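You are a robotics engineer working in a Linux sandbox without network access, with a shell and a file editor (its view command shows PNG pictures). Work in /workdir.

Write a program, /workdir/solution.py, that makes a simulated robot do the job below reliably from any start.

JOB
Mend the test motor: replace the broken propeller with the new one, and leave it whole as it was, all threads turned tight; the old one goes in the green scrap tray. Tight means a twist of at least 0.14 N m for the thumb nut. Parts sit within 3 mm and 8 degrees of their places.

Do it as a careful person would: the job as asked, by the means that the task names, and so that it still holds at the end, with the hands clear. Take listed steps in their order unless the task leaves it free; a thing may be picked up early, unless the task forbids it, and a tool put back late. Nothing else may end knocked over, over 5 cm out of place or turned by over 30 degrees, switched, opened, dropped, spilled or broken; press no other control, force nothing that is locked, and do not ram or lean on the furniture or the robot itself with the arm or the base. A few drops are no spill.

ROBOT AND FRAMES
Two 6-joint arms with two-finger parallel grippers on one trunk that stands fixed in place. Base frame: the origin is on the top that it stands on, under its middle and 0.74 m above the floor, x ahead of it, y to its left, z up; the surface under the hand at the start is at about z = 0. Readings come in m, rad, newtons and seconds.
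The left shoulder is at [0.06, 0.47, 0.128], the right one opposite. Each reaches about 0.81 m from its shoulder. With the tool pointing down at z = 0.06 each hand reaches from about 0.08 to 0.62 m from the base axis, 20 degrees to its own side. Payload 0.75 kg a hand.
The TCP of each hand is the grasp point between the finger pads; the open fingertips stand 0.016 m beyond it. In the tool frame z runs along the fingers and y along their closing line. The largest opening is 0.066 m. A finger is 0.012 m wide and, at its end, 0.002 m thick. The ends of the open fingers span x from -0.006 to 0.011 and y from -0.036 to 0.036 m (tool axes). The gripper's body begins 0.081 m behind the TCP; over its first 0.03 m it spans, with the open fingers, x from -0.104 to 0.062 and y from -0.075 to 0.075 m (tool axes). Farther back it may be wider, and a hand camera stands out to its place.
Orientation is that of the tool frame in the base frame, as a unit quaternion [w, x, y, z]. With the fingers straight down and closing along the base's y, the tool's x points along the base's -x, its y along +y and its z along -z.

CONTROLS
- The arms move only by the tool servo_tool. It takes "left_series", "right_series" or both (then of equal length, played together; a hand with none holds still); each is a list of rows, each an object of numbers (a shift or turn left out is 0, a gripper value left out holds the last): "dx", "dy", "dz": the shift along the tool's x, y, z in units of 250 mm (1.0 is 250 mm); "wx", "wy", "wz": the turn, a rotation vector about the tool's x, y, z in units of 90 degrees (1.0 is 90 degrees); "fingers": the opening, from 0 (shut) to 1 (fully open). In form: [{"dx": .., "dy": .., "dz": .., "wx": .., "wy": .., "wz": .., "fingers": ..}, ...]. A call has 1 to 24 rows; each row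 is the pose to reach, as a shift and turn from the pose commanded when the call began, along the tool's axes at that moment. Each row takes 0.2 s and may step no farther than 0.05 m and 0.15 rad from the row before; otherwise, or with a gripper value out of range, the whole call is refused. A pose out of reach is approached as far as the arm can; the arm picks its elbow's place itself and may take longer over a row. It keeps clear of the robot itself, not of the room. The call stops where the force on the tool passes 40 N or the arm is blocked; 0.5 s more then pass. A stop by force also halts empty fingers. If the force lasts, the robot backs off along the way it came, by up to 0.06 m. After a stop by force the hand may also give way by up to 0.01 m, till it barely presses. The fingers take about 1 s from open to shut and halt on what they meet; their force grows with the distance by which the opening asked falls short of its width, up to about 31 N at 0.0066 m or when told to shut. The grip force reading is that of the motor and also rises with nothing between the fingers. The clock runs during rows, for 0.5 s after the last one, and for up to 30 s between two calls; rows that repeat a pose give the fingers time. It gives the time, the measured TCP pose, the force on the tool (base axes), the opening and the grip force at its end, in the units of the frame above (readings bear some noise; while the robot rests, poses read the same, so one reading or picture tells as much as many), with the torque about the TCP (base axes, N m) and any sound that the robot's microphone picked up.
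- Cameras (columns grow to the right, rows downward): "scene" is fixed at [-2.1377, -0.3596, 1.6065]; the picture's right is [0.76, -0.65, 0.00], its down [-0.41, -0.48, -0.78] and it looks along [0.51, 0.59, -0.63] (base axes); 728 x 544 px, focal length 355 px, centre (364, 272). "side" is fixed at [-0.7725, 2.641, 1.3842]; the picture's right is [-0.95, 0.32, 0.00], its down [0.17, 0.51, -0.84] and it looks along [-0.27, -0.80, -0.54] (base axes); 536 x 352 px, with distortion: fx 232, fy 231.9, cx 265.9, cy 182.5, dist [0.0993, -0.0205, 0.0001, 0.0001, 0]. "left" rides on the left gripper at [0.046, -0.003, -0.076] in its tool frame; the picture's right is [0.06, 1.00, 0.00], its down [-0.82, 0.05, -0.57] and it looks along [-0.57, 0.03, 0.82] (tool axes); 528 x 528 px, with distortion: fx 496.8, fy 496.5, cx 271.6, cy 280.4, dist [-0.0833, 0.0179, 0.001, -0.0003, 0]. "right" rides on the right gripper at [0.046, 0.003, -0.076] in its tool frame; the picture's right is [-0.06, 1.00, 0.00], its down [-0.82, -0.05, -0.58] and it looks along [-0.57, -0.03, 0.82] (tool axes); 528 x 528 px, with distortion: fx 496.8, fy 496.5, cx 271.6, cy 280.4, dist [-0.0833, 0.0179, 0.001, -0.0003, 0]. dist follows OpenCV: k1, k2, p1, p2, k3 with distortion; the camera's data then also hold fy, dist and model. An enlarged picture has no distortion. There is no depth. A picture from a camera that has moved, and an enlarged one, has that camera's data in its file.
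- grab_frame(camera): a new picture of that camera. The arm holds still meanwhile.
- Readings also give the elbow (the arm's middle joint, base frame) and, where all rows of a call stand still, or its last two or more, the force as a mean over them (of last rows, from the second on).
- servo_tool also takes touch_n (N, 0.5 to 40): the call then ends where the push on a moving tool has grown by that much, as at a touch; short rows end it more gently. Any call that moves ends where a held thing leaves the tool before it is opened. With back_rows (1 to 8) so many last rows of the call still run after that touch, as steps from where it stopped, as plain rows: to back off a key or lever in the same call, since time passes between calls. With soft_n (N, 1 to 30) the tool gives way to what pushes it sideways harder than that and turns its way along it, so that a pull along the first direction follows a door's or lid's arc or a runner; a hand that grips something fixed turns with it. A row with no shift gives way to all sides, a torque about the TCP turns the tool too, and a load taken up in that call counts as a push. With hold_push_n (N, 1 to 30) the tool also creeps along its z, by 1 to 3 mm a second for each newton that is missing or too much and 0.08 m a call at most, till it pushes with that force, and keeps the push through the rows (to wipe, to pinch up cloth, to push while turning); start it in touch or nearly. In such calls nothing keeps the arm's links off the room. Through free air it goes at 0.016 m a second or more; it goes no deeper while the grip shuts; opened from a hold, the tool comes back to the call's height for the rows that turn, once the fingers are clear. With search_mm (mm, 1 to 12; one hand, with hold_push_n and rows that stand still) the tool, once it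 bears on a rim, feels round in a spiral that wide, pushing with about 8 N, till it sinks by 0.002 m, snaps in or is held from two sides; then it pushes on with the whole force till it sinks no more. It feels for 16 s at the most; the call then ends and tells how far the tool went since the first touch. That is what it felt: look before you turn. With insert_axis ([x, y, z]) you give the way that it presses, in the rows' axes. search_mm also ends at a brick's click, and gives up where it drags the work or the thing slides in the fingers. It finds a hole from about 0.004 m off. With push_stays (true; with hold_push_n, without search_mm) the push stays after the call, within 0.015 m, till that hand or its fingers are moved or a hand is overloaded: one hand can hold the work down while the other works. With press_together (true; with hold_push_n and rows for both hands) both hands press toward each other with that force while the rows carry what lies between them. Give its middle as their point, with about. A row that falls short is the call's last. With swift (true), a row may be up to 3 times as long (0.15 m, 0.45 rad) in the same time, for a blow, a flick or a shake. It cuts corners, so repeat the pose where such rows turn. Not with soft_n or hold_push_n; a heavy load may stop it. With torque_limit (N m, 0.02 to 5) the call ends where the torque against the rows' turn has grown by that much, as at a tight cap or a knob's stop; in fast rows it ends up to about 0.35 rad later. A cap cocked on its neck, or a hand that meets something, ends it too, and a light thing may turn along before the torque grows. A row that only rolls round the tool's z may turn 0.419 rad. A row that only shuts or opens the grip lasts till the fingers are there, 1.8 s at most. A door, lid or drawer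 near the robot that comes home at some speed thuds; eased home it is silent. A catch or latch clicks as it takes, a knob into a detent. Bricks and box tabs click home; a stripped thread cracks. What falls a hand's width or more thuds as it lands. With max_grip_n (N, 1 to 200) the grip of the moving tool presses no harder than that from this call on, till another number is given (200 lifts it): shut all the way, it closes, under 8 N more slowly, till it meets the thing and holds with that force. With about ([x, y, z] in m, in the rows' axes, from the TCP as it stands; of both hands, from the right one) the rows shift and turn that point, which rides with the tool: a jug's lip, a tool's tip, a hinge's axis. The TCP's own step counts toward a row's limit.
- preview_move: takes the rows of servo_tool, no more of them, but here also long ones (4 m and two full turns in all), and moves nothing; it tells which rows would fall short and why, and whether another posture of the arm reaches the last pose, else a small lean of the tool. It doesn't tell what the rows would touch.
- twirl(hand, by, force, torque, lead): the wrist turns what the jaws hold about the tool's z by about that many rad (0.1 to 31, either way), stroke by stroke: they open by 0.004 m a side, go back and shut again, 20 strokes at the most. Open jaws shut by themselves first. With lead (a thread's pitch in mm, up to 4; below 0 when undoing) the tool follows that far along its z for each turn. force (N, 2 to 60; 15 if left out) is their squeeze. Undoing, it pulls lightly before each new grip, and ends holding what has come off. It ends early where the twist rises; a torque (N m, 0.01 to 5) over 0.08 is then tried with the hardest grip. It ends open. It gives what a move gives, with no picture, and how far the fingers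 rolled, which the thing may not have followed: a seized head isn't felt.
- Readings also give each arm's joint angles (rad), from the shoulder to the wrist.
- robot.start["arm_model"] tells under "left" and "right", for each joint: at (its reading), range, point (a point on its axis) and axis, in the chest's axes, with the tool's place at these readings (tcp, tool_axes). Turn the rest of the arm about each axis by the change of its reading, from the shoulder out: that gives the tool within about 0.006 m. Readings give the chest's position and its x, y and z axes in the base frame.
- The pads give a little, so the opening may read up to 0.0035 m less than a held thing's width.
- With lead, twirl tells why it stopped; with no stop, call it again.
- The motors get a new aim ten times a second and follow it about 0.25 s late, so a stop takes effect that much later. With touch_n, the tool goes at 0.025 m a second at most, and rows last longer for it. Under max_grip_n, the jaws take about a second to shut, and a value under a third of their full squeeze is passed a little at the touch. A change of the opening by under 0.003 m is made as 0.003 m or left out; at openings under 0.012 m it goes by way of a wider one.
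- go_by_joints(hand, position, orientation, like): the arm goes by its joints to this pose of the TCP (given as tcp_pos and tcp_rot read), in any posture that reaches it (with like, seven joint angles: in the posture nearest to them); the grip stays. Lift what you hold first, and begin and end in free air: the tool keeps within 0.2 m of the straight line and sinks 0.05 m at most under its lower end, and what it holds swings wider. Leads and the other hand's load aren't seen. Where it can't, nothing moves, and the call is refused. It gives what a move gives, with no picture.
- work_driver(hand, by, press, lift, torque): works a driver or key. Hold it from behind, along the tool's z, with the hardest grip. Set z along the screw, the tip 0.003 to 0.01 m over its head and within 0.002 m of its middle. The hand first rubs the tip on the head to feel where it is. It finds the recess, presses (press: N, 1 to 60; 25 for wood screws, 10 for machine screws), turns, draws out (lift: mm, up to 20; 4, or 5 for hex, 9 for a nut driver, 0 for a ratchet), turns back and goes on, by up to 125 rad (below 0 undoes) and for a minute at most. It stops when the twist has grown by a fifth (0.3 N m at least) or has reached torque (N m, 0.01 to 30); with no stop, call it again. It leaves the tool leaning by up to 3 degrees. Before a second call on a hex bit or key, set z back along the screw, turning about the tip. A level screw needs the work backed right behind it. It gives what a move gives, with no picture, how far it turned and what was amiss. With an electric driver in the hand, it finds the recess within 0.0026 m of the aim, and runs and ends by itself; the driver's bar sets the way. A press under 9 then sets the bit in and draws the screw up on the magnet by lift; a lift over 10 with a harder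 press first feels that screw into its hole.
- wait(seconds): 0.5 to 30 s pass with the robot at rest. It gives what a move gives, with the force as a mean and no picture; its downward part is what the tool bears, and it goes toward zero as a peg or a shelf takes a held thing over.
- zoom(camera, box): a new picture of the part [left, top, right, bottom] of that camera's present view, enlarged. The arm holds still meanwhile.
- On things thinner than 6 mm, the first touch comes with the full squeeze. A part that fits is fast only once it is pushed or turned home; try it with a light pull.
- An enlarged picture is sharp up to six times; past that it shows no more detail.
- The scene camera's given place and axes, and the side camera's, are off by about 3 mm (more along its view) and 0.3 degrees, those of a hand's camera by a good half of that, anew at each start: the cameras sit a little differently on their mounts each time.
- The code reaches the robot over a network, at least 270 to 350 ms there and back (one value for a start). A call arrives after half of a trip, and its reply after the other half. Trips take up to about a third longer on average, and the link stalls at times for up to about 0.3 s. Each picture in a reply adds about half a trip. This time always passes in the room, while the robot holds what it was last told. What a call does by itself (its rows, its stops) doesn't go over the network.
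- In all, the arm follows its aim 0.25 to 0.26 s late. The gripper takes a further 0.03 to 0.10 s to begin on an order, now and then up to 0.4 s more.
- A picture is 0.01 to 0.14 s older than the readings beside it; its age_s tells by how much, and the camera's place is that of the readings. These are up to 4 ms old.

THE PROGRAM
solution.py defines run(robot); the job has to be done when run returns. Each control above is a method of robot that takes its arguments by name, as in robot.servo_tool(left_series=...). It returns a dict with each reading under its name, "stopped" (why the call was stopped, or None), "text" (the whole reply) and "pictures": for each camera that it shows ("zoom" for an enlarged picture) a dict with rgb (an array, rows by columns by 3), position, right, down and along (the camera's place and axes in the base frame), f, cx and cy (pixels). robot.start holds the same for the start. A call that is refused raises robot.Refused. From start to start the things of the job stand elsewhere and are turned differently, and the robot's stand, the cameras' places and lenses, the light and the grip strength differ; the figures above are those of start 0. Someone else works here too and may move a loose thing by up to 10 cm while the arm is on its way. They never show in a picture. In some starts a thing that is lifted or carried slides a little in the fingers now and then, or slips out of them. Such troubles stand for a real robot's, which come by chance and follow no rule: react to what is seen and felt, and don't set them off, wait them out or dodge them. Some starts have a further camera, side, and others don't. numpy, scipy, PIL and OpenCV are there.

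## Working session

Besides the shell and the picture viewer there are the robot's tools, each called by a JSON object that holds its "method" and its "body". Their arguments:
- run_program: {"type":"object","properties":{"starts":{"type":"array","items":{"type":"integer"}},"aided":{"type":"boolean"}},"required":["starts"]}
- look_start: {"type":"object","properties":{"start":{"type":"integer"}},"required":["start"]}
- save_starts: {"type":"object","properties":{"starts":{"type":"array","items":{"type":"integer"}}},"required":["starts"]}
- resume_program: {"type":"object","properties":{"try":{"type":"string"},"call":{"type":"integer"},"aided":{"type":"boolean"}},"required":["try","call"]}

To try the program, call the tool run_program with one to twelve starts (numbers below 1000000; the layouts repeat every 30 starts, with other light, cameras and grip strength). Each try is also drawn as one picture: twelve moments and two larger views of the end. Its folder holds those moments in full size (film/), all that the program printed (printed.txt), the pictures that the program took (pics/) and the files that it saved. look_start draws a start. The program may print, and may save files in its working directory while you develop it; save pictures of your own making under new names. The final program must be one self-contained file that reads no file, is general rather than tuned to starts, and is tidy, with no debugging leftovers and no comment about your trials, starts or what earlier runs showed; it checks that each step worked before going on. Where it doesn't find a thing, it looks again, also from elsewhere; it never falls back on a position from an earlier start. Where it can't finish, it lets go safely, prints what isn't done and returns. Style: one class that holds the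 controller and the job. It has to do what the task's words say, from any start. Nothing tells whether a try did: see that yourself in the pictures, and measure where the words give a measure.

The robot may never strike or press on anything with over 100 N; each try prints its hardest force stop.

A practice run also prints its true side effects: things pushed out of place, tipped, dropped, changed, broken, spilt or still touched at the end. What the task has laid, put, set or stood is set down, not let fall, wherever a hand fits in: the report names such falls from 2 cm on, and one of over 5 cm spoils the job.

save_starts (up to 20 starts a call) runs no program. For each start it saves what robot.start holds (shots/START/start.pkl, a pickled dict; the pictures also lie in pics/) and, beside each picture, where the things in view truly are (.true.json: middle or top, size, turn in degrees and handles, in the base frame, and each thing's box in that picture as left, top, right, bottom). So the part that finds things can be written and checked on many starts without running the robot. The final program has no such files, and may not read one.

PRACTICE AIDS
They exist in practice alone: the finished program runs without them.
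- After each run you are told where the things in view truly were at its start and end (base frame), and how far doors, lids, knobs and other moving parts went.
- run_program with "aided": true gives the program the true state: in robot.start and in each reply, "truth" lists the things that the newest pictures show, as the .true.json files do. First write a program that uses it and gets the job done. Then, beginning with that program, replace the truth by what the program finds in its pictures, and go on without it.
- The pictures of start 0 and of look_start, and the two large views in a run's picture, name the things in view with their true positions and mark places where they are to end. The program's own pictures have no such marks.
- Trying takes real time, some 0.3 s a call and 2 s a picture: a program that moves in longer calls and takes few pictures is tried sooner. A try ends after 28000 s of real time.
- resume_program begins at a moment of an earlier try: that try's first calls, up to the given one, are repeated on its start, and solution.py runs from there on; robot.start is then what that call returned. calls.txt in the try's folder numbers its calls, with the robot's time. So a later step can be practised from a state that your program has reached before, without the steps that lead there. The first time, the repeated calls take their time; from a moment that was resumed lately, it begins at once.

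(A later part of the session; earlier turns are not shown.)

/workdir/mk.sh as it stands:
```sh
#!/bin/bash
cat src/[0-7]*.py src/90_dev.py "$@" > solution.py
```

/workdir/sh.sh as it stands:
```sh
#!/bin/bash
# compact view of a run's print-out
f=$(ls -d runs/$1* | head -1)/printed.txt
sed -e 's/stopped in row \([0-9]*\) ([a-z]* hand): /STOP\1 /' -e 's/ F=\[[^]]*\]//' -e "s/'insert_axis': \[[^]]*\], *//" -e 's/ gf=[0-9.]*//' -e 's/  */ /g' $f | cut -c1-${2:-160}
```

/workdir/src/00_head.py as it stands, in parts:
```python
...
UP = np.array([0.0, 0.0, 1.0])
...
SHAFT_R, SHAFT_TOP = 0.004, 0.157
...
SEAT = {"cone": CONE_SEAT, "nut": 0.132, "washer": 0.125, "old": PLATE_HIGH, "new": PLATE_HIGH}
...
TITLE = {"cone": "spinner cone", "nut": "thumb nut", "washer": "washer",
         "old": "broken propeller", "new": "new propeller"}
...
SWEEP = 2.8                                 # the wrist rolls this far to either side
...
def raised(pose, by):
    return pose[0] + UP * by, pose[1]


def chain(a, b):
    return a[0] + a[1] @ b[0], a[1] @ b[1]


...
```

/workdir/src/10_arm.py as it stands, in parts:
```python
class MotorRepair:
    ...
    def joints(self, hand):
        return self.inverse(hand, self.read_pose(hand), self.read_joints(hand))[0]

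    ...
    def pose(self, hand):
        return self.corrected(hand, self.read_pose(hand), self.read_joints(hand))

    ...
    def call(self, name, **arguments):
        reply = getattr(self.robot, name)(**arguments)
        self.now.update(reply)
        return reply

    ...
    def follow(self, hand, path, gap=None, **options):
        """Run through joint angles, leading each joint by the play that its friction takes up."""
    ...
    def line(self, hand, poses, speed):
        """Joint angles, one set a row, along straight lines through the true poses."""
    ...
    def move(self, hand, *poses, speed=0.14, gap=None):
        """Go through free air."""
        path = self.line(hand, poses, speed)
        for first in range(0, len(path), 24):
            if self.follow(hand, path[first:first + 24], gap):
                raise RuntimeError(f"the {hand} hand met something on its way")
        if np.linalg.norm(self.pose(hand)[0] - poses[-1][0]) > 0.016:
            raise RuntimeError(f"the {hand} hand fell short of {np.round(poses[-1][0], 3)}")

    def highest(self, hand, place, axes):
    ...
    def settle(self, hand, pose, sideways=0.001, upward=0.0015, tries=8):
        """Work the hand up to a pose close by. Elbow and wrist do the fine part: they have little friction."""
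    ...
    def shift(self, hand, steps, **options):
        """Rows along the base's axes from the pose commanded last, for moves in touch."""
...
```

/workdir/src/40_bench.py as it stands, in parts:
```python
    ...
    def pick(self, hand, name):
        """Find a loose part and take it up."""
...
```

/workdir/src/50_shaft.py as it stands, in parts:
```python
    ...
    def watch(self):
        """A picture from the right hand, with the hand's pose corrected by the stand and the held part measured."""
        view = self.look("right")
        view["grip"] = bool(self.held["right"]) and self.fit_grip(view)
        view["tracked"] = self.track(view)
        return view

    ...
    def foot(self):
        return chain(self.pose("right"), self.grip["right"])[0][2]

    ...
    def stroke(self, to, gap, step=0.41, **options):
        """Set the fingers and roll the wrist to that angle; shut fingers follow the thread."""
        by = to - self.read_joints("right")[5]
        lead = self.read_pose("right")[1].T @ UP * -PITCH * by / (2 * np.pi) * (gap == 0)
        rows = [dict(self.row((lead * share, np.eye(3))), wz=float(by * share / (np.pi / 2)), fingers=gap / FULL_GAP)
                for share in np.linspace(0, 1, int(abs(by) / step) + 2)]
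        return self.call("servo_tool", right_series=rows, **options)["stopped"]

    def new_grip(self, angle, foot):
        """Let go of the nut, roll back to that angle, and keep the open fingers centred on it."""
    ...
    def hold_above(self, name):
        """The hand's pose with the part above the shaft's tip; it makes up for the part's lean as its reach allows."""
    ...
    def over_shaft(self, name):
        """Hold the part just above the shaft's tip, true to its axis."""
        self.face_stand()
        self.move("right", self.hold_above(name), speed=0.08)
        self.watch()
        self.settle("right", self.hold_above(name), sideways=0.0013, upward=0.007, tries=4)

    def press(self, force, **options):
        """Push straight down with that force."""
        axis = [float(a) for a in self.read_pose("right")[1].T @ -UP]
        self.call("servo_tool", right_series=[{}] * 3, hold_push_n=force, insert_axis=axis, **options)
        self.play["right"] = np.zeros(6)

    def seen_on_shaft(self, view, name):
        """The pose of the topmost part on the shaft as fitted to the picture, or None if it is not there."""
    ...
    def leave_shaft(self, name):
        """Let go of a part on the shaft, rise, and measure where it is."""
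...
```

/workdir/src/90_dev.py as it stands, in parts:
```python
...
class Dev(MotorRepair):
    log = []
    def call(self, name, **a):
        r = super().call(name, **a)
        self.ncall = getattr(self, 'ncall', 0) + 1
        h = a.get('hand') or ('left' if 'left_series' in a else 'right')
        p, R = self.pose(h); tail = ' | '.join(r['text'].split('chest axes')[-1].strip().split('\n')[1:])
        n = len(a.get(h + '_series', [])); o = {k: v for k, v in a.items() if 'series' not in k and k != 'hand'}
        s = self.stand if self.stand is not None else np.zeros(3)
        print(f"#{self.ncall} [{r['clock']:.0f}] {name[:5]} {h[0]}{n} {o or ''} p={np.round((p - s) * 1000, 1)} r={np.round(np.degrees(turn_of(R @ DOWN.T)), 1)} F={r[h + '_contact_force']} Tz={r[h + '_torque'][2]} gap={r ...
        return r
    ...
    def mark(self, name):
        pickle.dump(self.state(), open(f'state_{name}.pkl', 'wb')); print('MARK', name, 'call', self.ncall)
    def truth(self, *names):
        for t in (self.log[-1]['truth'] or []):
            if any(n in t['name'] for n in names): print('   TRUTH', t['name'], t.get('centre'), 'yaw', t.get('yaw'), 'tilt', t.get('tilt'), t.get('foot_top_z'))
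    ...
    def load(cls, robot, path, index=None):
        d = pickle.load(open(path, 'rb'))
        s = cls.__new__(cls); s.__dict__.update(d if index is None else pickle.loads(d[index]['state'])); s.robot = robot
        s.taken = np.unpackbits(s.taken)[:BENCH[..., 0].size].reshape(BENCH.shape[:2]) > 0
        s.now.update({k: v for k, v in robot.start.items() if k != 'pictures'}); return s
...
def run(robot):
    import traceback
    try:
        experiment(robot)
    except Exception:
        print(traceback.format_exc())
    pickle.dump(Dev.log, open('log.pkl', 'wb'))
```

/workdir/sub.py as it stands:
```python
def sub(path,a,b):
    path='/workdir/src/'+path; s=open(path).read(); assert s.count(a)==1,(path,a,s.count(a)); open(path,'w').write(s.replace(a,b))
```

```bash
cd /workdir; python3 - <<'E'
from sub import sub
sub('90_dev.py','''        p, R = self.pose(h); tail''','''        self.rec.append(dict(n=self.ncall, hand=h, args=a, q=self.joints(h), pose=self.pose(h), F=r[h + '_contact_force'], T=r[h + '_torque'], play=self.play[h].copy(), stopped=r['stopped']))
        if self.quiet: return r
        p, R = self.pose(h); tail''')
sub('90_dev.py','''    log = []
''','''    log = []; rec = []; quiet = False
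''')
sub('90_dev.py','''    pickle.dump(Dev.log, open('log.pkl', 'wb'))''','''    pickle.dump(Dev.log, open('log.pkl', 'wb')); pickle.dump(Dev.rec, open('rec.pkl', 'wb'))''')
sub('90_dev.py','''F={r[h + '_contact_force']} Tz''','''F={r[h + '_contact_force']} q={np.round(self.joints(h)[:5]*1000).astype(int)} Tz''')
E
cat > x11.py <<'E'
def experiment(robot):
    j=Dev.load(robot,'/workdir/runs/023_start0/log.pkl',1); h='right'; j.ncall=180; S=j.stand
    j.watch(); rng=np.random.default_rng(0)
    part=lambda: ((chain(j.pose(h),j.grip[h])[0]-S)*1000).round(1)
    for k in range(15):
        mm=(4,6,9)[k%3]; off=np.r_[rng.normal(size=2)*0.0013,0]
        g=j.hold_above('washer'); j.settle(h,(g[0]+off,g[1]),sideways=0.0008,upward=0.007,tries=3)
        a=part(); t=j.now['clock']
        j.press(8,search_mm=mm)
        print('RESULT',mm,'from',a,'to',part(),'t',round(j.now['clock']-t),j.now['stopped'] is not None)
        for i in range(4):
            if j.foot()>0.162: break
            p=j.pose(h); j.follow(h,j.line(h,[raised(p,0.168-j.foot())],0.03))
        if k%3==2: j.watch(); j.truth('stand')
E
./mk.sh x11.py
```

```text
(no output)
```

{"method": "resume_program", "body": {"try": "023_start0", "call": 180, "aided": true}}

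```text
start 0: the program ran to its end; ended at 700 s after 76 calls; force stops 0; side effects: ms washer is still touched; picture: runs/024_start0/film.png
truly, at the start (base frame, m): drive plate middle [0.39, -0.04, 0.111], turned -90.0 degrees; new propeller middle [0.262, -0.224, 0.03], turned 34.0 degrees; spinner cone middle [0.39, -0.04, 0.154], turned -90.0 degrees; broken propeller middle [0.39, -0.033, 0.119], turned -90.0 degrees; scrap top [0.35, 0.19, 0.004], turned -90.0 degrees; peg block middle [0.262, -0.224, 0.016], turned 34.0 degrees; green scrap tray middle [0.35, 0.19, 0.018], turned -90.0 degrees; motor test stand middle [0.39, -0.04, 0.079], turned -90.0 degrees; receiver pack middle [0.32, 0.36, 0.015], turned -86.0 degrees; leaflet middle [0.609, -0.009, 0.133], turned -92.0 degrees; radio receiver middle [0.44, 0.36, 0.01], turned -93.0 degrees
truly, at the end (base frame, m): drive plate middle [0.39, -0.04, 0.111], turned -94.0 degrees; new propeller middle [0.39, -0.04, 0.119], turned -97.0 degrees; prop washer middle [0.391, -0.026, 0.179], turned 176.0 degrees; thumb nut middle [0.271, -0.438, 0.006], turned 73.0 degrees; spinner cone middle [0.219, -0.058, 0.026], turned -99.0 degrees; broken propeller middle [0.345, 0.191, 0.01], turned 2.0 degrees; scrap top [0.35, 0.19, 0.004], turned -90.0 degrees; motor test stand middle [0.39, -0.04, 0.079], turned -90.0 degrees; leaflet middle [0.609, -0.009, 0.133], turned -92.0 degrees; green scrap tray middle [0.35, 0.19, 0.018], turned -90.0 degrees; receiver pack middle [0.32, 0.36, 0.015], turned -86.0 degrees; peg block middle [0.261, -0.225, 0.016], turned 34.0 degrees; clamp bar middle [0.26, 0.49, 0.022], turned -90.0 degrees; radio receiver middle [0.44, 0.36, 0.01],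 turned -93.0 degrees; small parts board middle [0.26, 0.572, 0.012], turned -90.0 degrees; radio bay middle [0.42, 0.57, 0.041], turned -90.0 degrees
 the commanded pose is now the measured one
RESULT 4 from [  0.7  -0.4 166.4] to [  2.8   6.4 131.8] t 10 True
#247 [669] servo r7  p=[  3.3  10.8 174.5] r=[  2.    2.8 -89.9] F=[-3.9, -5.4, -2.0] q=[ 912  796  520   24 1798] Tz=0.08 gap=22.6 gf=31.1 j7=2.471 
#248 [671] servo r2  p=[  1.    3.3 175.9] r=[  3.1   1.9 -90.1] F=[7.8, 8.9, 2.1] q=[ 913  712  671    7 1715] Tz=-0.06 gap=22.6 gf=31.4 j7=2.47 
#249 [672] servo r2  p=[ -1.    2.8 175.7] r=[  2.8   2.2 -90. ] F=[6.9, 8.7, 3.7] q=[ 913  706  682   12 1714] Tz=-0.03 gap=22.6 gf=30.6 j7=2.47 
#250 [678] servo r3 {'hold_push_n': 8, 'insert_axis': [-0.03745373005631109, -0.01544180462700711, 0.9991790474057841], 'search_mm': 6} p=[ -6.3  10.7 141.8] r=[  5.1   3.  -89.2] F=[-2.4, -2.8, 1.1] q=[ 927  659  882   19 1524] Tz=0.01 gap=22.1 gf=30.8 j7=2.466 stopped in row 3 (right hand): it sank and bears again, or is held from two sides; the commanded pose is now the measured one
RESULT 6 from [ -1.4  -1.4 165.4] to [ -6.4   6.9 131.3] t 6 True
#251 [681] servo r7  p=[ -8.1  10.4 173.6] r=[  4.9   2.8 -89.1] F=[-6.3, -7.4, -2.6] q=[ 930  671  753   17 1643] Tz=0.08 gap=22.1 gf=30.7 j7=2.47 
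#252 [682] servo r2  p=[  2.1   5.2 174. ] r=[  2.5   2.  -90. ] F=[-1.7, -2.7, -0.7] q=[ 912  738  629   10 1740] Tz=0.09 gap=22.1 gf=30.9 j7=2.47 
#253 [683] servo r2  p=[  0.4   4.3 174.4] r=[  1.8   2.3 -90. ] F=[-5.6, -5.8, -2.7] q=[ 911  743  620   16 1756] Tz=0.02 gap=22.1 gf=30.4 j7=2.471 
#254 [697] servo r3 {'hold_push_n': 8, 'insert_axis': [-0.02733451274637176, -0.0024626037374769136, 0.9996233090498398], 'search_mm': 9} p=[  1.3  14.3 134.7] r=[  3.7   3.  -90.5] F=[-2.2, -4.3, -0.3] q=[ 918  722  792   23 1573] Tz=0.0 gap=20.9 gf=31.2 j7=2.482 stopped in row 3 (right hand): it sank and bears again, or is held from two sides; the commanded pose is now the measured one
RESULT 9 from [ -0.1  -0.  164.1] to [  0.9  10.4 124.3] t 14 True
#255 [699] servo r8  p=[  1.   14.  175.2] r=[  3.6   2.9 -90.5] F=[-5.8, -7.9, -3.5] q=[ 920  761  584   21 1743] Tz=0.07 gap=20.9 gf=31.1 j7=2.489 
#256 look 5
   fit_part washer 18 88
   fit_part washer 38 89
   fit_part washer 24 87
   fit_part washer 40 89
   fit_part washer 25 90
   fit_part washer 15 85
   grip False washer [-4.72 -0.42 10.12] lean [2.95 0.35] yaw 0.0
   TRUTH prop washer [0.391, -0.026, 0.179] yaw 176.0 tilt 93 [0.16, 0.197]
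   track 44 46 [-0.25 -0.3  -0.08  0.08  0.01  0.02]
   TRUTH motor test stand [0.39, -0.04, 0.079] yaw -90.0 tilt 0 [0.0, 0.157]
```

```bash
cd /workdir; ./sh.sh 024 150 | grep -v fit_part | sed 's/ Tz=.*j7=[-0-9.]*//' | head -120
```

```text
#181 look 0
 grip True washer [ 0.82 -0.17 17.34] lean [-2.73 -0.58] yaw 0.0
 TRUTH prop washer [0.39, -0.041, 0.17] yaw -122.0 tilt 1 [0.166, 0.174]
 track 42 43 [-0.23 0.88 -0.71 -0.38 -0.03 -0.11]
#182 [418] servo r2 p=[ 0.7 -0.2 185. ] r=[ -1.4 -1.3 -90. ] q=[ 923 838 404 -33 1928] 
#183 [436] servo r3 {'hold_push_n': 8, 'search_mm': 4} p=[ -0. -2.1 174.7] r=[ 0.5 -1. -90.4] q=[ 921 729 642 -31 1766] 
RESULT 4 from [ 0.5 0.1 167.6] to [ 0.1 -1.4 157.4] t 18 False
#184 [438] servo r2 p=[ 0. -2.4 174.9] r=[ -0.7 -1.1 -90.6] q=[ 920 758 589 -30 1810] 
#185 [439] servo r2 p=[ 3.5 -5.3 179.8] r=[ -1.6 -1.2 -90.8] q=[ 912 796 502 -30 1875] 
#186 [441] servo r2 p=[ 4.1 -2.1 179.7] r=[ -1. -0.8 -90.2] q=[ 913 803 488 -26 1870] 
#187 [442] servo r2 p=[ 2.3 -1.3 179.6] r=[ -1.2 -0.3 -90. ] q=[ 914 802 490 -17 1871] 
#188 [443] servo r2 p=[ 0.9 -1.2 179.5] r=[ -1.6 -0.1 -90.1] q=[ 914 806 483 -12 1880] 
#189 [453] servo r3 {'hold_push_n': 8, 'search_mm': 6} p=[ -0.6 0.3 145.6] r=[ 0. 0.6 -89.8] q=[ 915 716 765 -5 1661] STOP3
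RESULT 6 from [ 0.4 -0.7 162.1] to [ -0.9 1.2 128.3] t 9 True
#190 [455] servo r7 p=[ -1.7 -1. 181.3] r=[ -0.6 0.5 -89.6] q=[ 916 764 556 -5 1832] 
#191 [456] servo r2 p=[ -0.2 0.5 182.3] r=[ 0.1 0.6 -89.9] q=[ 915 767 546 -5 1828] 
#192 [458] servo r2 p=[ -0.7 -0.4 182.2] r=[ -0.9 -0.6 -90.3] q=[ 921 790 504 -23 1865] 
#193 [476] servo r3 {'hold_push_n': 8, 'search_mm': 9} p=[ -0.3 3.2 140.8] r=[ -0.9 -1.1 -91.5] q=[ 927 753 714 -30 1694] ST
RESULT 9 from [ -0.9 0.1 164.9] to [ -0.4 3.7 123.5] t 19 True
#194 [479] servo r8 p=[ -0.2 3.6 183.2] r=[ -1.1 -1.2 -91.6] q=[ 928 851 384 -31 1929] 
#195 look 1
 grip True washer [-1.06 -0.29 15.23] lean [-0.6 0.03] yaw 0.0
 TRUTH prop washer [0.39, -0.039, 0.171] yaw -128.0 tilt 1 [0.167, 0.175]
 track 44 45 [-0.29 -0.22 0.02 0.09 -0.09 -0.03]
 TRUTH motor test stand [0.39, -0.04, 0.079] yaw -90.0 tilt 0 [0.0, 0.157]
#196 [481] servo r2 p=[ 1.4 3.1 183.2] r=[ -0.7 -1.7 -90.3] q=[ 928 854 378 -40 1929] 
#197 [482] servo r2 p=[ 1.8 3.5 174.2] r=[ -1.6 -1.8 -90.2] q=[ 928 858 403 -40 1914] 
#198 [484] servo r3 p=[ 0.3 2. 192.8] r=[ 0.6 -0.5 -89.8] q=[ 923 813 423 -24 1902] 
#199 [492] servo r3 {'hold_push_n': 8, 'search_mm': 4} p=[ -1.1 1.4 141. ] r=[ 3.1 0.2 -89.8] q=[ 921 669 865 -17 1564] STOP3
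RESULT 4 from [ 0.2 1. 177.6] to [ -0.9 0.9 125.7] t 9 True
#200 [495] servo r8 p=[ -2.6 0. 179.6] r=[ 2.6 0.1 -89.8] q=[ 923 692 694 -19 1719] 
#201 [496] servo r2 p=[ -1.2 0.6 180.6] r=[ -0.1 -0.3 -89.7] q=[ 921 773 541 -19 1835] 
#202 [498] servo r2 p=[ 0.6 0. 180.3] r=[ -0.7 -0.9 -90.2] q=[ 921 798 495 -28 1866] 
#203 [499] servo r2 p=[ 0. 1. 174.3] r=[ -1. -0.7 -90.1] q=[ 922 796 520 -23 1848] 
#204 [513] servo r3 {'hold_push_n': 8, 'search_mm': 6} p=[ -0.7 1.8 140.5] r=[ 1. -0. -89.9] q=[ 921 708 797 -17 1626] STOP3
RESULT 6 from [ -0.3 -0.3 159.1] to [ -0.8 1. 125.3] t 14 True
#205 [516] servo r8 p=[ -1.4 1.6 181.6] r=[ 0.7 -0.1 -89.7] q=[ 922 757 567 -17 1812] 
#206 [517] servo r2 p=[ -1.3 1.7 181.2] r=[ 0.5 -0.1 -89.9] q=[ 922 761 561 -17 1816] 
#207 [518] servo r2 p=[ 0.3 0.6 180.9] r=[ 0.7 -0.6 -90.1] q=[ 922 758 569 -26 1810] 
#208 [520] servo r2 p=[ -0.2 2.4 176.1] r=[ 0.6 -0.2 -90. ] q=[ 922 759 582 -19 1796] 
#209 [538] servo r3 {'hold_push_n': 8, 'search_mm': 9} p=[ -0.7 4. 139.1] r=[ 1. -0.3 -91.1] q=[ 925 718 782 -21 1631] STOP3 
RESULT 9 from [ -0.4 1.4 160.9] to [ -0.8 3.1 123.9] t 18 True
#210 [540] servo r8 p=[ -1.5 2.5 180.1] r=[ 0.6 -0.5 -91. ] q=[ 925 763 561 -23 1814] 
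#211 look 2
 grip True washer [-2.29 -0.34 13.34] lean [0.81 0.4 ] yaw 0.0
 TRUTH prop washer [0.389, -0.041, 0.17] yaw -128.0 tilt 1 [0.166, 0.173]
 track 42 43 [ 0.1 0.59 -0.02 -0.17 0.01 0.06]
 TRUTH motor test stand [0.39, -0.04, 0.079] yaw -90.0 tilt 0 [0.0, 0.157]
#212 [542] servo r2 p=[ -1.6 4.2 179.6] r=[ 0.8 -0.2 -90.3] q=[ 925 760 569 -17 1803] 
#213 [544] servo r2 p=[ -3. 2.4 180.4] r=[ -0.2 -0.3 -90.1] q=[ 925 770 548 -17 1830] 
#214 [563] servo r3 {'hold_push_n': 8, 'search_mm': 4} p=[ -0.4 5.8 137.5] r=[ 1.1 -0.8 -90.9] q=[ 929 721 782 -28 1624] 
RESULT 4 from [ -3.3 0. 167.1] to [ -0.5 3.5 124.2] t 20 False
#215 [566] servo r8 p=[ -1. 5.7 164.2] r=[ -1.1 -1.1 -90.7] q=[ 930 798 550 -28 1815] 
#216 [567] servo r3 p=[ -9.8 12.6 183.4] r=[ -1.1 -0.7 -89.6] q=[ 948 870 348 -21 1945] 
#217 [569] servo r3 p=[ -2. 2.9 181.7] r=[ 0.6 0.6 -89.8] q=[ 920 755 571 -5 1807] 
#218 [570] servo r2 p=[ -2.2 -0.4 182.3] r=[ 0.3 -0.2 -89.9] q=[ 920 744 590 -16 1805] 
#219 [571] servo r2 p=[ -1.3 1.9 186.9] r=[ 1.5 0.4 -89.8] q=[ 920 739 583 -10 1797] 
#220 [580] servo r3 {'hold_push_n': 8, 'search_mm': 6} p=[ -0.4 5.2 140.9] r=[ 2.3 0.7 -90.3] q=[ 921 695 819 -7 1592] STOP
RESULT 6 from [ -1.5 -0.1 173.5] to [ -0.5 3.4 127.5] t 9 True
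#221 [583] servo r7 p=[ -0.4 5.4 178.1] r=[ 1.8 0.6 -90.1] q=[ 921 741 610 -7 1763] 
#222 [584] servo r2 p=[ 0. 3.3 177.5] r=[ 1.2 -0. -90.2] q=[ 921 746 602 -16 1776] 
#223 [585] servo r2 p=[ 0.1 3.3 174.5] r=[ 1.1 -0.1 -90.2] q=[ 921 744 617 -16 1766] 
#224 [586] servo r2 p=[ -1.4 1.4 178. ] r=[ 0.6 -0.1 -89.9] q=[ 921 743 606 -16 1785] 
#225 [595] servo r3 {'hold_push_n': 8, 'search_mm': 9} p=[ -0.1 5.3 137.8] r=[ 1.6 -0.3 -89.7] q=[ 926 711 800 -21 1609] ST
RESULT 9 from [ -1.6 -0.8 164.7] to [ -0.1 3.2 124.4] t 9 True
#226 [598] servo r8 p=[ -0.5 5.2 178.3] r=[ 1.1 -0.4 -89.6] q=[ 926 761 571 -21 1794] 
#227 look 3
 grip True washer [-3.52 -0.37 11.66] lean [1.5 0.47] yaw 0.0
 TRUTH prop washer [0.39, -0.04, 0.169] yaw -127.0 tilt 1 [0.166, 0.173]
 track 41 43 [ 0.04 -0.81 0.22 0.22 -0.02 -0.01]
 TRUTH motor test stand [0.39, -0.04, 0.079] yaw -90.0 tilt 0 [0.0, 0.157]
#228 [600] servo r2 p=[ 1.4 6.8 179. ] r=[ 2. -0.2 -89.6] q=[ 926 769 555 -23 1793] 
#229 [601] servo r2 p=[ 1.1 3.5 178.5] r=[ 1. -0.8 -90.4] q=[ 926 772 551 -30 1810] 
#230 [603] servo r2 p=[ 1. 5.3 177.6] r=[ 1.7 0.9 -89.9] q=[ 919 756 584 -5 1778] 
#231 [611] servo r3 {'hold_push_n': 8, 'search_mm': 4} p=[ -0.5 4. 137.9] r=[ 4.2 1.6 -89.9] q=[ 917 661 891 2 1526] STOP3 it
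RESULT 4 from [ 0.7 2.1 165.9] to [ -0.5 1.3 126. ] t 8 True
#232 [614] servo r7 p=[ -1.2 3.7 176. ] r=[ 3.7 1.6 -89.7] q=[ 918 687 716 2 1683] 
#233 [615] servo r2 p=[ 1.5 4.6 176.1] r=[ 1.7 0.8 -90.2] q=[ 917 752 596 -5 1771] 
#234 [616] servo r2 p=[ 1. 5.7 174.3] r=[ 1.6 1.2 -90.1] q=[ 918 754 600 0 1766] 
#235 [617] servo r2 p=[ -0.2 4.6 177.1] r=[ 1.1 1.1 -90.1] q=[ 918 759 580 0 1788] 
#236 [637] servo r3 {'hold_push_n': 8, 'search_mm': 6} p=[ 0.3 5.7 136.2] r=[ 2.4 1.6 -89.9] q=[ 917 700 826 5 1580] 
RESULT 6 from [ -0.6 1.4 165.3] to [ 0. 2.7 124.4] t 20 False
#237 [640] servo r8 p=[ 0.1 6.1 158. ] r=[ -0.1 1.2 -89.7] q=[ 917 768 628 5 1750] 
#238 [642] servo r4 p=[ 0.6 7. 181.2] r=[ 0.4 1.3 -90. ] q=[ 918 816 458 5 1863] 
#239 [643] servo r2 p=[ 0.6 4.5 181.6] r=[ -0.4 0.7 -90.2] q=[ 918 829 433 -3 1890] 
#240 [644] servo r2 p=[ -3.1 5.4 180.3] r=[ 1.7 1. -89.5] q=[ 924 742 601 -2 1775] 
#241 [646] servo r2 p=[ -1.5 4.2 180.6] r=[ 1.8 0.3 -89.6] q=[ 924 744 596 -14 1779] 
#242 [652] servo r3 {'hold_push_n': 8, 'search_mm': 9} p=[ -0.4 6. 136.1] r=[ 3.9 0.5 -89.7] q=[ 926 676 869 -16 1539] STOP3
RESULT 9 from [ -1.6 1. 168.9] to [ -0.3 3. 124.3] t 7 True
#243 [655] servo r8 p=[ -1.3 4.7 176.3] r=[ 3.8 0.4 -89.6] q=[ 926 694 703 -17 1690] 
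#244 look 4
 grip True washer [-4.72 -0.42 10.12] lean [2.95 0.35] yaw 0.0
 TRUTH prop washer [0.389, -0.041, 0.169] yaw -128.0 tilt 2 [0.165, 0.173]
 track 41 41 [-0.04 -0.7 0.11 0.22 -0.06 -0.02]
 TRUTH motor test stand [0.39, -0.04, 0.079] yaw -90.0 tilt 0 [0.0, 0.157]
#245 [656] servo r2 p=[ 1.1 3.9 176.7] r=[ 2.3 2.1 -90. ] q=[ 911 736 624 12 1751] 
#246 [667] servo r3 {'hold_push_n': 8, 'search_mm': 4} p=[ 3.2 10.5 142.2] r=[ 2.4 3. -89.9] q=[ 911 738 737 26 1632] STOP3 
RESULT 4 from [ 0.7 -0.4 166.4] to [ 2.8 6.4 131.8] t 10 True
#247 [669] servo r7 p=[ 3.3 10.8 174.5] r=[ 2. 2.8 -89.9] q=[ 912 796 520 24 1798] 
#248 [671] servo r2 p=[ 1. 3.3 175.9] r=[ 3.1 1.9 -90.1] q=[ 913 712 671 7 1715] 
#249 [672] servo r2 p=[ -1. 2.8 175.7] r=[ 2.8 2.2 -90. ] q=[ 913 706 682 12 1714] 
#250 [678] servo r3 {'hold_push_n': 8, 'search_mm': 6} p=[ -6.3 10.7 141.8] r=[ 5.1 3. -89.2] q=[ 927 659 882 19 1524] STOP3
RESULT 6 from [ -1.4 -1.4 165.4] to [ -6.4 6.9 131.3] t 6 True
#251 [681] servo r7 p=[ -8.1 10.4 173.6] r=[ 4.9 2.8 -89.1] q=[ 930 671 753 17 1643] 
#252 [682] servo r2 p=[ 2.1 5.2 174. ] r=[ 2.5 2. -90. ] q=[ 912 738 629 10 1740] 
#253 [683] servo r2 p=[ 0.4 4.3 174.4] r=[ 1.8 2.3 -90. ] q=[ 911 743 620 16 1756] 
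#254 [697] servo r3 {'hold_push_n': 8, 'search_mm': 9} p=[ 1.3 14.3 134.7] r=[ 3.7 3. -90.5] q=[ 918 722 792 23 1573] STOP3 i
RESULT 9 from [ -0.1 -0. 164.1] to [ 0.9 10.4 124.3] t 14 True
#255 [699] servo r8 p=[ 1. 14. 175.2] r=[ 3.6 2.9 -90.5] q=[ 920 761 584 21 1743] 
#256 look 5
 grip False washer [-4.72 -0.42 10.12] lean [2.95 0.35] yaw 0.0
 TRUTH prop washer [0.391, -0.026, 0.179] yaw 176.0 tilt 93 [0.16, 0.197]
 track 44 46 [-0.25 -0.3 -0.08 0.08 0.01 0.02]
 TRUTH motor test stand [0.39, -0.04, 0.079] yaw -90.0 tilt 0 [0.0, 0.157]
```

```bash
cd /workdir; python3 - <<'E'
from sub import sub
sub('50_shaft.py','''        self.call("servo_tool", right_series=[{}] * 3, hold_push_n=force, insert_axis=axis, **options)
        self.play["right"] = np.zeros(6)
''','''        stopped = self.call("servo_tool", right_series=[{}] * 3, hold_push_n=force, insert_axis=axis, **options)["stopped"]
        if not stopped:
            self.shift("right", [UP * 0.006, UP * 0.012])
        self.play["right"] = np.zeros(6)

    def lower(self, to):
        """Move the held part along the shaft's line till its foot should be at that height."""
        self.follow("right", self.line("right", [raised(self.pose("right"), to - self.foot())], 0.015))

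    def thread_on(self, name, depth):
        """Get the held part's bore onto the shaft and lower it till its foot is at that height."""
        self.over_shaft(name)
        self.lower(SHAFT_TOP - 0.007)
        if SHAFT_TOP - 0.004 < self.foot() < SHAFT_TOP - 0.0015:
            self.lower(SHAFT_TOP - 0.009)
        if self.foot() > SHAFT_TOP - 0.004:
            self.press(4, search_mm=6)
        if self.foot() > SHAFT_TOP - 0.004:
            raise RuntimeError(f"the {TITLE[name]} does not go onto the shaft")
        for _ in range(3):
            if self.foot() > depth + 0.002:
                self.lower(depth)
''')
sub('10_arm.py','''        path = self.line(hand, poses, speed)
        for first in range(0, len(path), 24):
            if self.follow(hand, path[first:first + 24], gap):
                raise RuntimeError(f"the {hand} hand met something on its way")
        if np.linalg.norm(self.pose(hand)[0] - poses[-1][0]) > 0.016:
            raise RuntimeError(f"the {hand} hand fell short of {np.round(poses[-1][0], 3)}")
''','''        for ways in (poses, poses[-1:]):
            path = self.line(hand, ways, speed)
            for first in range(0, len(path), 24):
                if self.follow(hand, path[first:first + 24], gap):
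                    raise RuntimeError(f"the {hand} hand met something on its way")
            if np.linalg.norm(self.pose(hand)[0] - poses[-1][0]) < 0.013:
                return
        raise RuntimeError(f"the {hand} hand fell short of {np.round(poses[-1][0], 3)}")
''')
E
cat > x10.py <<'E'
def experiment(robot):
    j=Dev.load(robot,'/workdir/runs/023_start0/log.pkl',1); h='right'; j.ncall=180; S=j.stand
    j.thread_on('washer',SEAT['washer']); print('foot',j.foot()); j.leave_shaft('washer'); j.truth('new','washer'); j.mark('on_washer')
    j.pick(h,'nut'); j.thread_on('nut',0.138); print('foot',j.foot()); j.mark('on_nut')
    foot=0.14
    for k in range(11):
        v=j.new_grip(-SWEEP,foot); j.truth('nut','washer','new'); p=j.seen_on_shaft(v,'nut'); print('   NUT',p and (p[0]-j.stand)*1000); j.mark('n%d'%k)
        if j.stroke(SWEEP,0,max_grip_n=12,torque_limit=0.08): break
        foot=max(foot-0.0011,0.132)
    v=j.new_grip(0.5,0.132); j.truth('nut','washer','new'); p=j.seen_on_shaft(v,'nut'); print('   NUT',p and (p[0]-j.stand)*1000); j.mark('down')
E
./mk.sh x10.py; sed -i "s/-e 's\/ gf=/-e 's\/ q=\\\\[[^]]*\\\\]\/\/' -e 's\/ gf=/" sh.sh; cat sh.sh
```

```text
#!/bin/bash
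# compact view of a run's print-out
f=$(ls -d runs/$1* | head -1)/printed.txt
sed -e 's/stopped in row \([0-9]*\) ([a-z]* hand): /STOP\1 /' -e 's/ F=\[[^]]*\]//' -e "s/'insert_axis': \[[^]]*\], *//" -e 's/ q=\[[^]]*\]//' -e 's/ gf=[0-9.]*//' -e 's/  */ /g' $f | cut -c1-${2:-160}
```

{"method": "resume_program", "body": {"try": "023_start0", "call": 180, "aided": true}}

```text
start 0: the program ran to its end; ended at 599 s after 68 calls; force stops 0; side effects: none; picture: runs/025_start0/film.png
truly, at the start (base frame, m): drive plate middle [0.39, -0.04, 0.111], turned -90.0 degrees; new propeller middle [0.262, -0.224, 0.03], turned 34.0 degrees; spinner cone middle [0.39, -0.04, 0.154], turned -90.0 degrees; broken propeller middle [0.39, -0.033, 0.119], turned -90.0 degrees; scrap top [0.35, 0.19, 0.004], turned -90.0 degrees; peg block middle [0.262, -0.224, 0.016], turned 34.0 degrees; green scrap tray middle [0.35, 0.19, 0.018], turned -90.0 degrees; motor test stand middle [0.39, -0.04, 0.079], turned -90.0 degrees; receiver pack middle [0.32, 0.36, 0.015], turned -86.0 degrees; leaflet middle [0.609, -0.009, 0.133], turned -92.0 degrees; radio receiver middle [0.44, 0.36, 0.01], turned -93.0 degrees
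truly, at the end (base frame, m): drive plate middle [0.39, -0.04, 0.111], turned -90.0 degrees; new propeller middle [0.39, -0.041, 0.119], turned -91.0 degrees; prop washer middle [0.39, -0.041, 0.129], turned -127.0 degrees; thumb nut middle [0.39, -0.04, 0.138], turned -97.0 degrees; spinner cone middle [0.219, -0.058, 0.026], turned -99.0 degrees; broken propeller middle [0.345, 0.191, 0.01], turned 2.0 degrees; scrap top [0.35, 0.19, 0.004], turned -90.0 degrees; motor test stand middle [0.39, -0.04, 0.079], turned -90.0 degrees; leaflet middle [0.609, -0.009, 0.133], turned -92.0 degrees; peg block middle [0.261, -0.225, 0.016], turned 34.0 degrees; green scrap tray middle [0.35, 0.19, 0.018], turned -90.0 degrees; receiver pack middle [0.32, 0.36, 0.015], turned -86.0 degrees; clamp bar middle [0.26, 0.49, 0.022], turned -90.0 degrees; radio receiver middle [0.44, 0.36, 0.01], turned -93.0 degrees; small parts board middle [0.26, 0.572, 0.012], turned -90.0 degrees; radio bay middle [0.42, 0.57, 0.041], turned -90.0 degrees
0.132]
   TRUTH thumb nut [0.39, -0.04, 0.141] yaw 39.0 tilt 0 [0.135, 0.147]
   fit_part nut 57 63
   NUT [  0.51   0.47 135.6 ]
MARK n4 call 238
#239 [571] servo r15 {'max_grip_n': 12, 'torque_limit': 0.08} p=[  0.1   0.8 154.3] r=[  -0.6    0.6 -108.6] F=[4.7, 6.2, 7.2] q=[ 919  747  678  -12 1729] Tz=0.1 gap=25.7 gf=10.7 j7=2.8 
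#240 [576] servo r15  p=[  1.3   0.3 156.6] r=[  -0.6    0.  -148.9] F=[-0.6, -0.5, 0.2] q=[ 919  752  661  -19 1740] Tz=-0.06 gap=39.6 gf=0.0 j7=-2.782 
#241 look 13
   track 69 83 [ 0.14 -0.26 -0.22  0.05  0.05  0.  ]
   TRUTH new propeller [0.39, -0.041, 0.119] yaw -91.0 tilt 0 [0.113, 0.125]
   TRUTH prop washer [0.39, -0.041, 0.129] yaw -127.0 tilt 0 [0.125, 0.132]
   TRUTH thumb nut [0.39, -0.04, 0.14] yaw 78.0 tilt 0 [0.134, 0.146]
   fit_part nut 58 64
   NUT [  0.79   0.51 134.95]
MARK n5 call 241
#242 [585] servo r15 {'max_grip_n': 12, 'torque_limit': 0.08} p=[  0.3   1.1 155.4] r=[  -0.6    0.6 -107.9] F=[1.9, 3.8, 5.8] q=[ 920  752  665  -14 1737] Tz=0.09 gap=25.7 gf=9.8 j7=2.787 
#243 [589] servo r15  p=[  0.7  -0.1 154. ] r=[  -0.8   -0.  -148.6] F=[-2.7, -4.2, -0.6] q=[ 920  750  674  -19 1733] Tz=-0.06 gap=39.6 gf=0.0 j7=-2.786 
#244 look 14
   track 70 82 [-0.11  0.24  0.19 -0.09 -0.08 -0.01]
   TRUTH new propeller [0.39, -0.041, 0.119] yaw -91.0 tilt 0 [0.113, 0.125]
   TRUTH prop washer [0.39, -0.041, 0.129] yaw -127.0 tilt 0 [0.125, 0.132]
   TRUTH thumb nut [0.39, -0.04, 0.139] yaw 117.0 tilt 0 [0.133, 0.145]
   fit_part nut 57 62
   NUT [  0.7    0.52 133.57]
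MARK n6 call 244
#245 [595] servo r15 {'max_grip_n': 12, 'torque_limit': 0.08} p=[  2.9  -1.5 154.1] r=[ -0.4   0.5 -32.8] F=[0.8, 2.0, -0.2] q=[ 914  753  668  -17 1738] Tz=-0.1 gap=26.4 gf=11.8 j7=1.47 stopped in row 13 (right hand): the torque grew by the amount asked; the commanded pose is now the measured one
#246 [597] servo r4  p=[  2.5  -1.6 154.6] r=[-0.2  0.7 23.3] F=[1.6, 1.5, 0.9] q=[ 915  753  667  -17 1740] Tz=-0.06 gap=39.8 gf=0.2 j7=0.492 
#247 look 15
   track 64 68 [ 0.36  0.75  0.32 -0.13 -0.02 -0.05]
#248 [599] servo r2  p=[  1.2  -0.5 153.1] r=[-0.1  1.1 23.4] F=[1.6, 3.0, 1.2] q=[ 915  752  674  -10 1738] Tz=-0.05 gap=39.8 gf=0.1 j7=0.49 
   TRUTH new propeller [0.39, -0.041, 0.119] yaw -91.0 tilt 0 [0.113, 0.125]
   TRUTH prop washer [0.39, -0.041, 0.129] yaw -127.0 tilt 0 [0.125, 0.132]
   TRUTH thumb nut [0.39, -0.04, 0.138] yaw -97.0 tilt 0 [0.132, 0.144]
   fit_part nut 60 63
   NUT [  0.07   0.13 133.33]
MARK down call 248
```

```bash
cd /workdir; ./sh.sh 025 170 | head -150
```

```text
#181 [421] servo r18 p=[-49.7 -0.7 195.5] r=[ 0.3 -0.5 -0.5] Tz=-0.07 gap=23.8 j7=0.988 
#182 look 0
 fit_part washer 84 88
 grip True washer [ 0.52 -0.23 18.81] lean [-3.51 -0.46] yaw 0.0
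 TRUTH prop washer [0.341, -0.041, 0.179] yaw -36.0 tilt 3 [0.175, 0.184]
 track 52 52 [-1.04 -0.67 -0.44 0.13 -0.31 -0.03]
#183 [425] servo r14 p=[ -1.4 0.7 188.5] r=[ -0.2 0.1 -89.3] Tz=0.08 gap=23.8 j7=2.463 
#184 look 1
 fit_part washer 84 88
 grip True washer [ 0.4 -0.23 18.98] lean [-3.52 -0.21] yaw 0.0
 TRUTH prop washer [0.39, -0.039, 0.172] yaw -125.0 tilt 3 [0.168, 0.177]
 track 42 44 [ 1.02 1.59 -0.61 -0.54 0.31 -0.04]
#185 [427] servo r2 p=[ 1.8 0.7 187.3] r=[ -0.9 -0.6 -90.2] Tz=0.08 gap=23.8 j7=2.473 
#186 [429] servo r2 p=[ 1.6 -0.1 178.3] r=[ -2.2 -0.5 -90.4] Tz=-0.07 gap=23.8 j7=2.475 
#187 [430] servo r2 p=[ -1. -2.8 195.7] r=[ 0.7 0.1 -89.9] Tz=-0.08 gap=23.8 j7=2.468 
#188 [431] servo r2 p=[ 0.1 -1.5 193.5] r=[ 1. 0. -90.] Tz=0.03 gap=23.8 j7=2.468 
#189 [434] servo r9 p=[ 0.6 -0.4 176.3] r=[ 1.8 0.1 -90.1] Tz=0.09 gap=23.8 j7=2.47 
#190 [438] servo r3 {'hold_push_n': 4, 'search_mm': 6} p=[ -0.3 0.3 147.8] r=[ 2. 0.2 -89.9] Tz=0.01 gap=23.8 j7=2.47 STOP3 it sank and bears again, or is held from two s
#191 [439] servo r2 p=[ -0. 0.7 147.7] r=[ 2.2 0.2 -89.9] Tz=0.02 gap=23.8 j7=2.47 
#192 [440] servo r2 p=[ -0.1 0.6 147.7] r=[ 2.5 0.3 -89.9] Tz=0.02 gap=23.8 j7=2.47 
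#193 [441] servo r2 p=[ -0.1 0.5 147.7] r=[ 3. 0.3 -89.9] Tz=0.04 gap=23.8 j7=2.47 
foot 0.1287580126139355
#194 [444] servo r2 p=[ -0.8 -0.2 147.9] r=[ 2.7 0.3 -89.9] Tz=-0.01 gap=46.8 j7=2.47 
#195 [446] servo r4 p=[ -0.2 0.9 175.3] r=[ 1.7 0.1 -89.9] Tz=0.01 gap=46.8 j7=2.47 
#196 [447] servo r2 p=[ -1.6 -0.1 188. ] r=[ 2.2 0.3 -89.8] Tz=-0.03 gap=46.8 j7=2.47 
#197 [452] servo r18 p=[-48.2 0.1 198.2] r=[ 0.4 -0.7 -0.2] Tz=-0.01 gap=46.8 j7=0.979 
#198 look 2
 track 99 101 [ 3.51 -1.9 1.57 0.56 0.87 0.15]
 fit_part washer 58 60
 ON SHAFT washer (array([ 0.85, -0.45, 124.53]), array([ -0. , 0.02, -90. ]))
 TRUTH new propeller [0.39, -0.04, 0.119] yaw -91.0 tilt 0 [0.113, 0.125]
 TRUTH prop washer [0.39, -0.04, 0.129] yaw -127.0 tilt 0 [0.125, 0.132]
MARK on_washer call 198
#199 [457] servo r18 p=[-157.8 -398.2 205. ] r=[ 1.5 -0.7 0.1] Tz=-0.04 gap=46.8 j7=0.159 
#200 look 3
 fit_part nut 65 91
#201 [461] servo r10 p=[-114.3 -398.3 50.1] r=[-0.5 0.6 -0.5] Tz=-0.04 gap=46.8 j7=0.168 
#202 look 4
 fit_part nut 82 87
#203 [464] servo r4 {'touch_n': 12} p=[-111.8 -397.6 24.2] r=[0.1 0.4 0.5] Tz=0.01 gap=46.8 j7=0.136 
#204 look 5
 fit_part nut 83 86
#205 [465] servo r2 p=[-111.9 -397.8 20.5] r=[ 0.2 -0.4 0.2] Tz=0.06 gap=46.8 j7=0.143 
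#206 [467] servo r2 {'max_grip_n': 200} p=[-112.4 -398. 19.9] r=[ 0.2 -0.4 -0.2] Tz=-0.01 gap=24.7 j7=0.15 
#207 [469] servo r4 p=[-114.1 -398.4 50.8] r=[ 0.2 -0.9 -0.2] Tz=0.01 gap=24.7 j7=0.15 
#208 [474] servo r22 p=[-48.3 0.8 184.1] r=[-1.8 0.2 0.5] Tz=0.04 gap=24.7 j7=0.981 
#209 look 6
 fit_part nut 84 88
 grip True nut [ 2.31 -0.01 16.22] lean [-2.85 -0.97] yaw 0.0
 TRUTH thumb nut [0.338, -0.039, 0.171] yaw 73.0 tilt 2 [0.165, 0.178]
 track 40 40 [-3.39 0.02 -0.96 0.05 -0.8 -0.13]
#210 [477] servo r4 p=[ -0.6 -0.5 184.3] r=[-0.9 -2.6 -0.5] Tz=-0.05 gap=24.7 j7=0.916 
#211 look 7
 fit_part nut 88 88
 grip True nut [ 1.57 -0.25 17.31] lean [-1.89 -0.45] yaw 0.0
 TRUTH thumb nut [0.389, -0.041, 0.172] yaw 72.0 tilt 2 [0.165, 0.178]
 track 63 65 [ 2.99 0.72 0.01 -0.15 0.77 -0.31]
#212 [479] servo r6 p=[ 2.7 1.1 174.2] r=[-0.6 -2.3 -0.8] Tz=0.05 gap=24.7 j7=0.918 
#213 [498] servo r3 {'hold_push_n': 4, 'search_mm': 6} p=[ 2.1 -0.1 156.6] r=[ 1.7 -3.5 -0.4] Tz=0.04 gap=24.7 j7=0.915 
#214 [499] servo r2 p=[ 1.6 -3.4 161.9] r=[ 0.8 -2.7 -0.5] Tz=-0.02 gap=24.7 j7=0.915 
#215 [501] servo r3 p=[ 1.8 -2.7 162.1] r=[ 0.9 -2.8 -0.5] Tz=0.03 gap=24.7 j7=0.915 
#216 [502] servo r3 p=[ 1.7 -0.3 157.2] r=[ 1.7 -3.1 -0.4] Tz=0.05 gap=24.7 j7=0.915 
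foot 0.13982715153084646
MARK on_nut call 216
#217 [506] servo r11 p=[ 2.8 -7.3 152.8] r=[ 3.3 -0.1 -148.7] Tz=-0.07 gap=40.3 j7=-2.787 
#218 look 8
 track 69 84 [-2.51 0.09 0.68 0.04 -0.53 0.57]
#219 [508] servo r2 p=[ 5.2 -4.4 154.9] r=[ -0.6 -1. -148.5] Tz=-0.09 gap=39.8 j7=-2.794 
#220 [510] servo r2 p=[ 3.6 -2.3 157.7] r=[ -0.2 -0.4 -148.3] Tz=0.02 gap=39.6 j7=-2.794 
#221 [511] servo r2 p=[ 0.1 2.7 159.7] r=[ 0.3 0.3 -148.2] Tz=0.07 gap=39.6 j7=-2.784 
#222 [512] servo r2 p=[ 0.3 0.2 158.7] r=[ 0.4 -0.6 -148.3] Tz=-0.09 gap=39.6 j7=-2.784 
 TRUTH new propeller [0.39, -0.041, 0.119] yaw -91.0 tilt 0 [0.113, 0.125]
 TRUTH prop washer [0.39, -0.041, 0.129] yaw -127.0 tilt 0 [0.125, 0.132]
 TRUTH thumb nut [0.39, -0.04, 0.146] yaw -88.0 tilt 0 [0.14, 0.152]
 fit_part nut 49 51
 NUT [ 1.23 0.39 141.07]
MARK n0 call 222
#223 [518] servo r15 {'max_grip_n': 12, 'torque_limit': 0.08} p=[ -0.2 0.6 158.8] r=[ 0.9 -0.5 -107. ] Tz=0.09 gap=25.2 j7=2.779 
#224 [523] servo r15 p=[ -2.1 -1.2 159.3] r=[ 0.3 -0.5 -148.4] Tz=-0.07 gap=40.3 j7=-2.78 
#225 look 9
 track 61 77 [-0.76 -0.05 -0.66 -0.03 -0.21 -0.25]
#226 [525] servo r2 p=[ -1.1 0.4 159. ] r=[ 1.4 -0.2 -148.6] Tz=-0.07 gap=40.3 j7=-2.782 
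 TRUTH new propeller [0.39, -0.041, 0.119] yaw -91.0 tilt 0 [0.113, 0.125]
 TRUTH prop washer [0.39, -0.041, 0.129] yaw -127.0 tilt 0 [0.125, 0.132]
 TRUTH thumb nut [0.39, -0.04, 0.145] yaw -70.0 tilt 0 [0.139, 0.151]
 fit_part nut 59 63
 NUT [ 0.52 0.54 138.73]
MARK n1 call 226
#227 [531] servo r15 {'max_grip_n': 12, 'torque_limit': 0.08} p=[ -1. 0.4 158.7] r=[ 1.3 -1.1 -107.4] Tz=0.1 gap=25.2 j7=2.782 
#228 [536] servo r15 p=[ -1.3 0.3 155.5] r=[ 1.6 -0.5 -148.9] Tz=-0.04 gap=40.3 j7=-2.775 
#229 look 10
 track 64 82 [ 0.78 -0.07 0.26 0.05 0.11 0.07]
 TRUTH new propeller [0.39, -0.041, 0.119] yaw -91.0 tilt 0 [0.113, 0.125]
 TRUTH prop washer [0.39, -0.041, 0.129] yaw -127.0 tilt 0 [0.125, 0.132]
 TRUTH thumb nut [0.39, -0.04, 0.144] yaw -34.0 tilt 0 [0.138, 0.15]
 fit_part nut 57 63
 NUT [ 0.7 0.54 138.12]
MARK n2 call 229
#230 [544] servo r15 {'max_grip_n': 12, 'torque_limit': 0.08} p=[ -0.1 0.6 158.2] r=[ 1.5 -0.7 -107.2] Tz=0.1 gap=25.2 j7=2.78 
#231 [548] servo r15 p=[ -0.5 0.4 157.7] r=[ 1.7 -0.3 -148.8] Tz=-0.08 gap=40.3 j7=-2.777 
#232 look 11
 track 70 82 [-0.24 0.03 -0.04 -0.01 0.01 0.04]
 TRUTH new propeller [0.39, -0.041, 0.119] yaw -91.0 tilt 0 [0.113, 0.125]
 TRUTH prop washer [0.39, -0.041, 0.129] yaw -127.0 tilt 0 [0.125, 0.132]
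 TRUTH thumb nut [0.39, -0.04, 0.143] yaw 3.0 tilt 0 [0.137, 0.149]
 fit_part nut 58 63
 NUT [ 0.68 0.52 136.97]
MARK n3 call 232
#233 [555] servo r15 {'max_grip_n': 12, 'torque_limit': 0.08} p=[ -0.5 0.2 157.7] r=[ 1.3 -0.8 -106.7] Tz=0.09 gap=25.2 j7=2.772 
#234 [559] servo r15 p=[ -0.8 -0.6 159.7] r=[ 1.8 -0.4 -148.9] Tz=-0.09 gap=40.3 j7=-2.775 
#235 look 12
 track 67 82 [-0.02 0.08 0.14 0.02 0.01 -0.01]
#236 [561] servo r2 p=[ 0.9 0.6 149. ] r=[ -0.4 -0.3 -148.4] Tz=-0.09 gap=40.3 j7=-2.789 
#237 [562] servo r2 p=[ 0.1 0.2 149.6] r=[ -0.8 -0.1 -148.7] Tz=0.07 gap=40.3 j7=-2.784 
#238 [564] servo r2 p=[ 1.2 -0.7 155.1] r=[ -0.7 -0.1 -148.9] Tz=0.04 gap=40.3 j7=-2.784 
 TRUTH new propeller [0.39, -0.041, 0.119] yaw -91.0 tilt 0 [0.113, 0.125]
 TRUTH prop washer [0.39, -0.041, 0.129] yaw -127.0 tilt 0 [0.125, 0.132]
 TRUTH thumb nut [0.39, -0.04, 0.141] yaw 39.0 tilt 0 [0.135, 0.147]
 fit_part nut 57 63
 NUT [ 0.51 0.47 135.6 ]
MARK n4 call 238
#239 [571] servo r15 {'max_grip_n': 12, 'torque_limit': 0.08} p=[ 0.1 0.8 154.3] r=[ -0.6 0.6 -108.6] Tz=0.1 gap=25.7 j7=2.8 
#240 [576] servo r15 p=[ 1.3 0.3 156.6] r=[ -0.6 0. -148.9] Tz=-0.06 gap=39.6 j7=-2.782 
#241 look 13
 track 69 83 [ 0.14 -0.26 -0.22 0.05 0.05 0. ]
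 TRUTH new propeller [0.39, -0.041, 0.119] yaw -91.0 tilt 0 [0.113, 0.125]
 TRUTH prop washer [0.39, -0.041, 0.129] yaw -127.0 tilt 0 [0.125, 0.132]
 TRUTH thumb nut [0.39, -0.04, 0.14] yaw 78.0 tilt 0 [0.134, 0.146]
 fit_part nut 58 64
 NUT [ 0.79 0.51 134.95]
MARK n5 call 241
#242 [585] servo r15 {'max_grip_n': 12, 'torque_limit': 0.08} p=[ 0.3 1.1 155.4] r=[ -0.6 0.6 -107.9] Tz=0.09 gap=25.7 j7=2.787 
#243 [589] servo r15 p=[ 0.7 -0.1 154. ] r=[ -0.8 -0. -148.6] Tz=-0.06 gap=39.6 j7=-2.786 
#244 look 14
 track 70 82 [-0.11 0.24 0.19 -0.09 -0.08 -0.01]
 TRUTH new propeller [0.39, -0.041, 0.119] yaw -91.0 tilt 0 [0.113, 0.125]
 TRUTH prop washer [0.39, -0.041, 0.129] yaw -127.0 tilt 0 [0.125, 0.132]
 TRUTH thumb nut [0.39, -0.04, 0.139] yaw 117.0 tilt 0 [0.133, 0.145]
 fit_part nut 57 62
 NUT [ 0.7 0.52 133.57]
MARK n6 call 244
#245 [595] servo r15 {'max_grip_n': 12, 'torque_limit': 0.08} p=[ 2.9 -1.5 154.1] r=[ -0.4 0.5 -32.8] Tz=-0.1 gap=26.4 j7=1.47 STOP13 the torque grew by the amount asked;
#246 [597] servo r4 p=[ 2.5 -1.6 154.6] r=[-0.2 0.7 23.3] Tz=-0.06 gap=39.8 j7=0.492 
#247 look 15
 track 64 68 [ 0.36 0.75 0.32 -0.13 -0.02 -0.05]
#248 [599] servo r2 p=[ 1.2 -0.5 153.1] r=[-0.1 1.1 23.4] Tz=-0.05 gap=39.8 j7=0.49 
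 TRUTH new propeller [0.39, -0.041, 0.119] yaw -91.0 tilt 0 [0.113, 0.125]
 TRUTH prop washer [0.39, -0.041, 0.129] yaw -127.0 tilt 0 [0.125, 0.132]
 TRUTH thumb nut [0.39, -0.04, 0.138] yaw -97.0 tilt 0 [0.132, 0.144]
 fit_part nut 60 63
```

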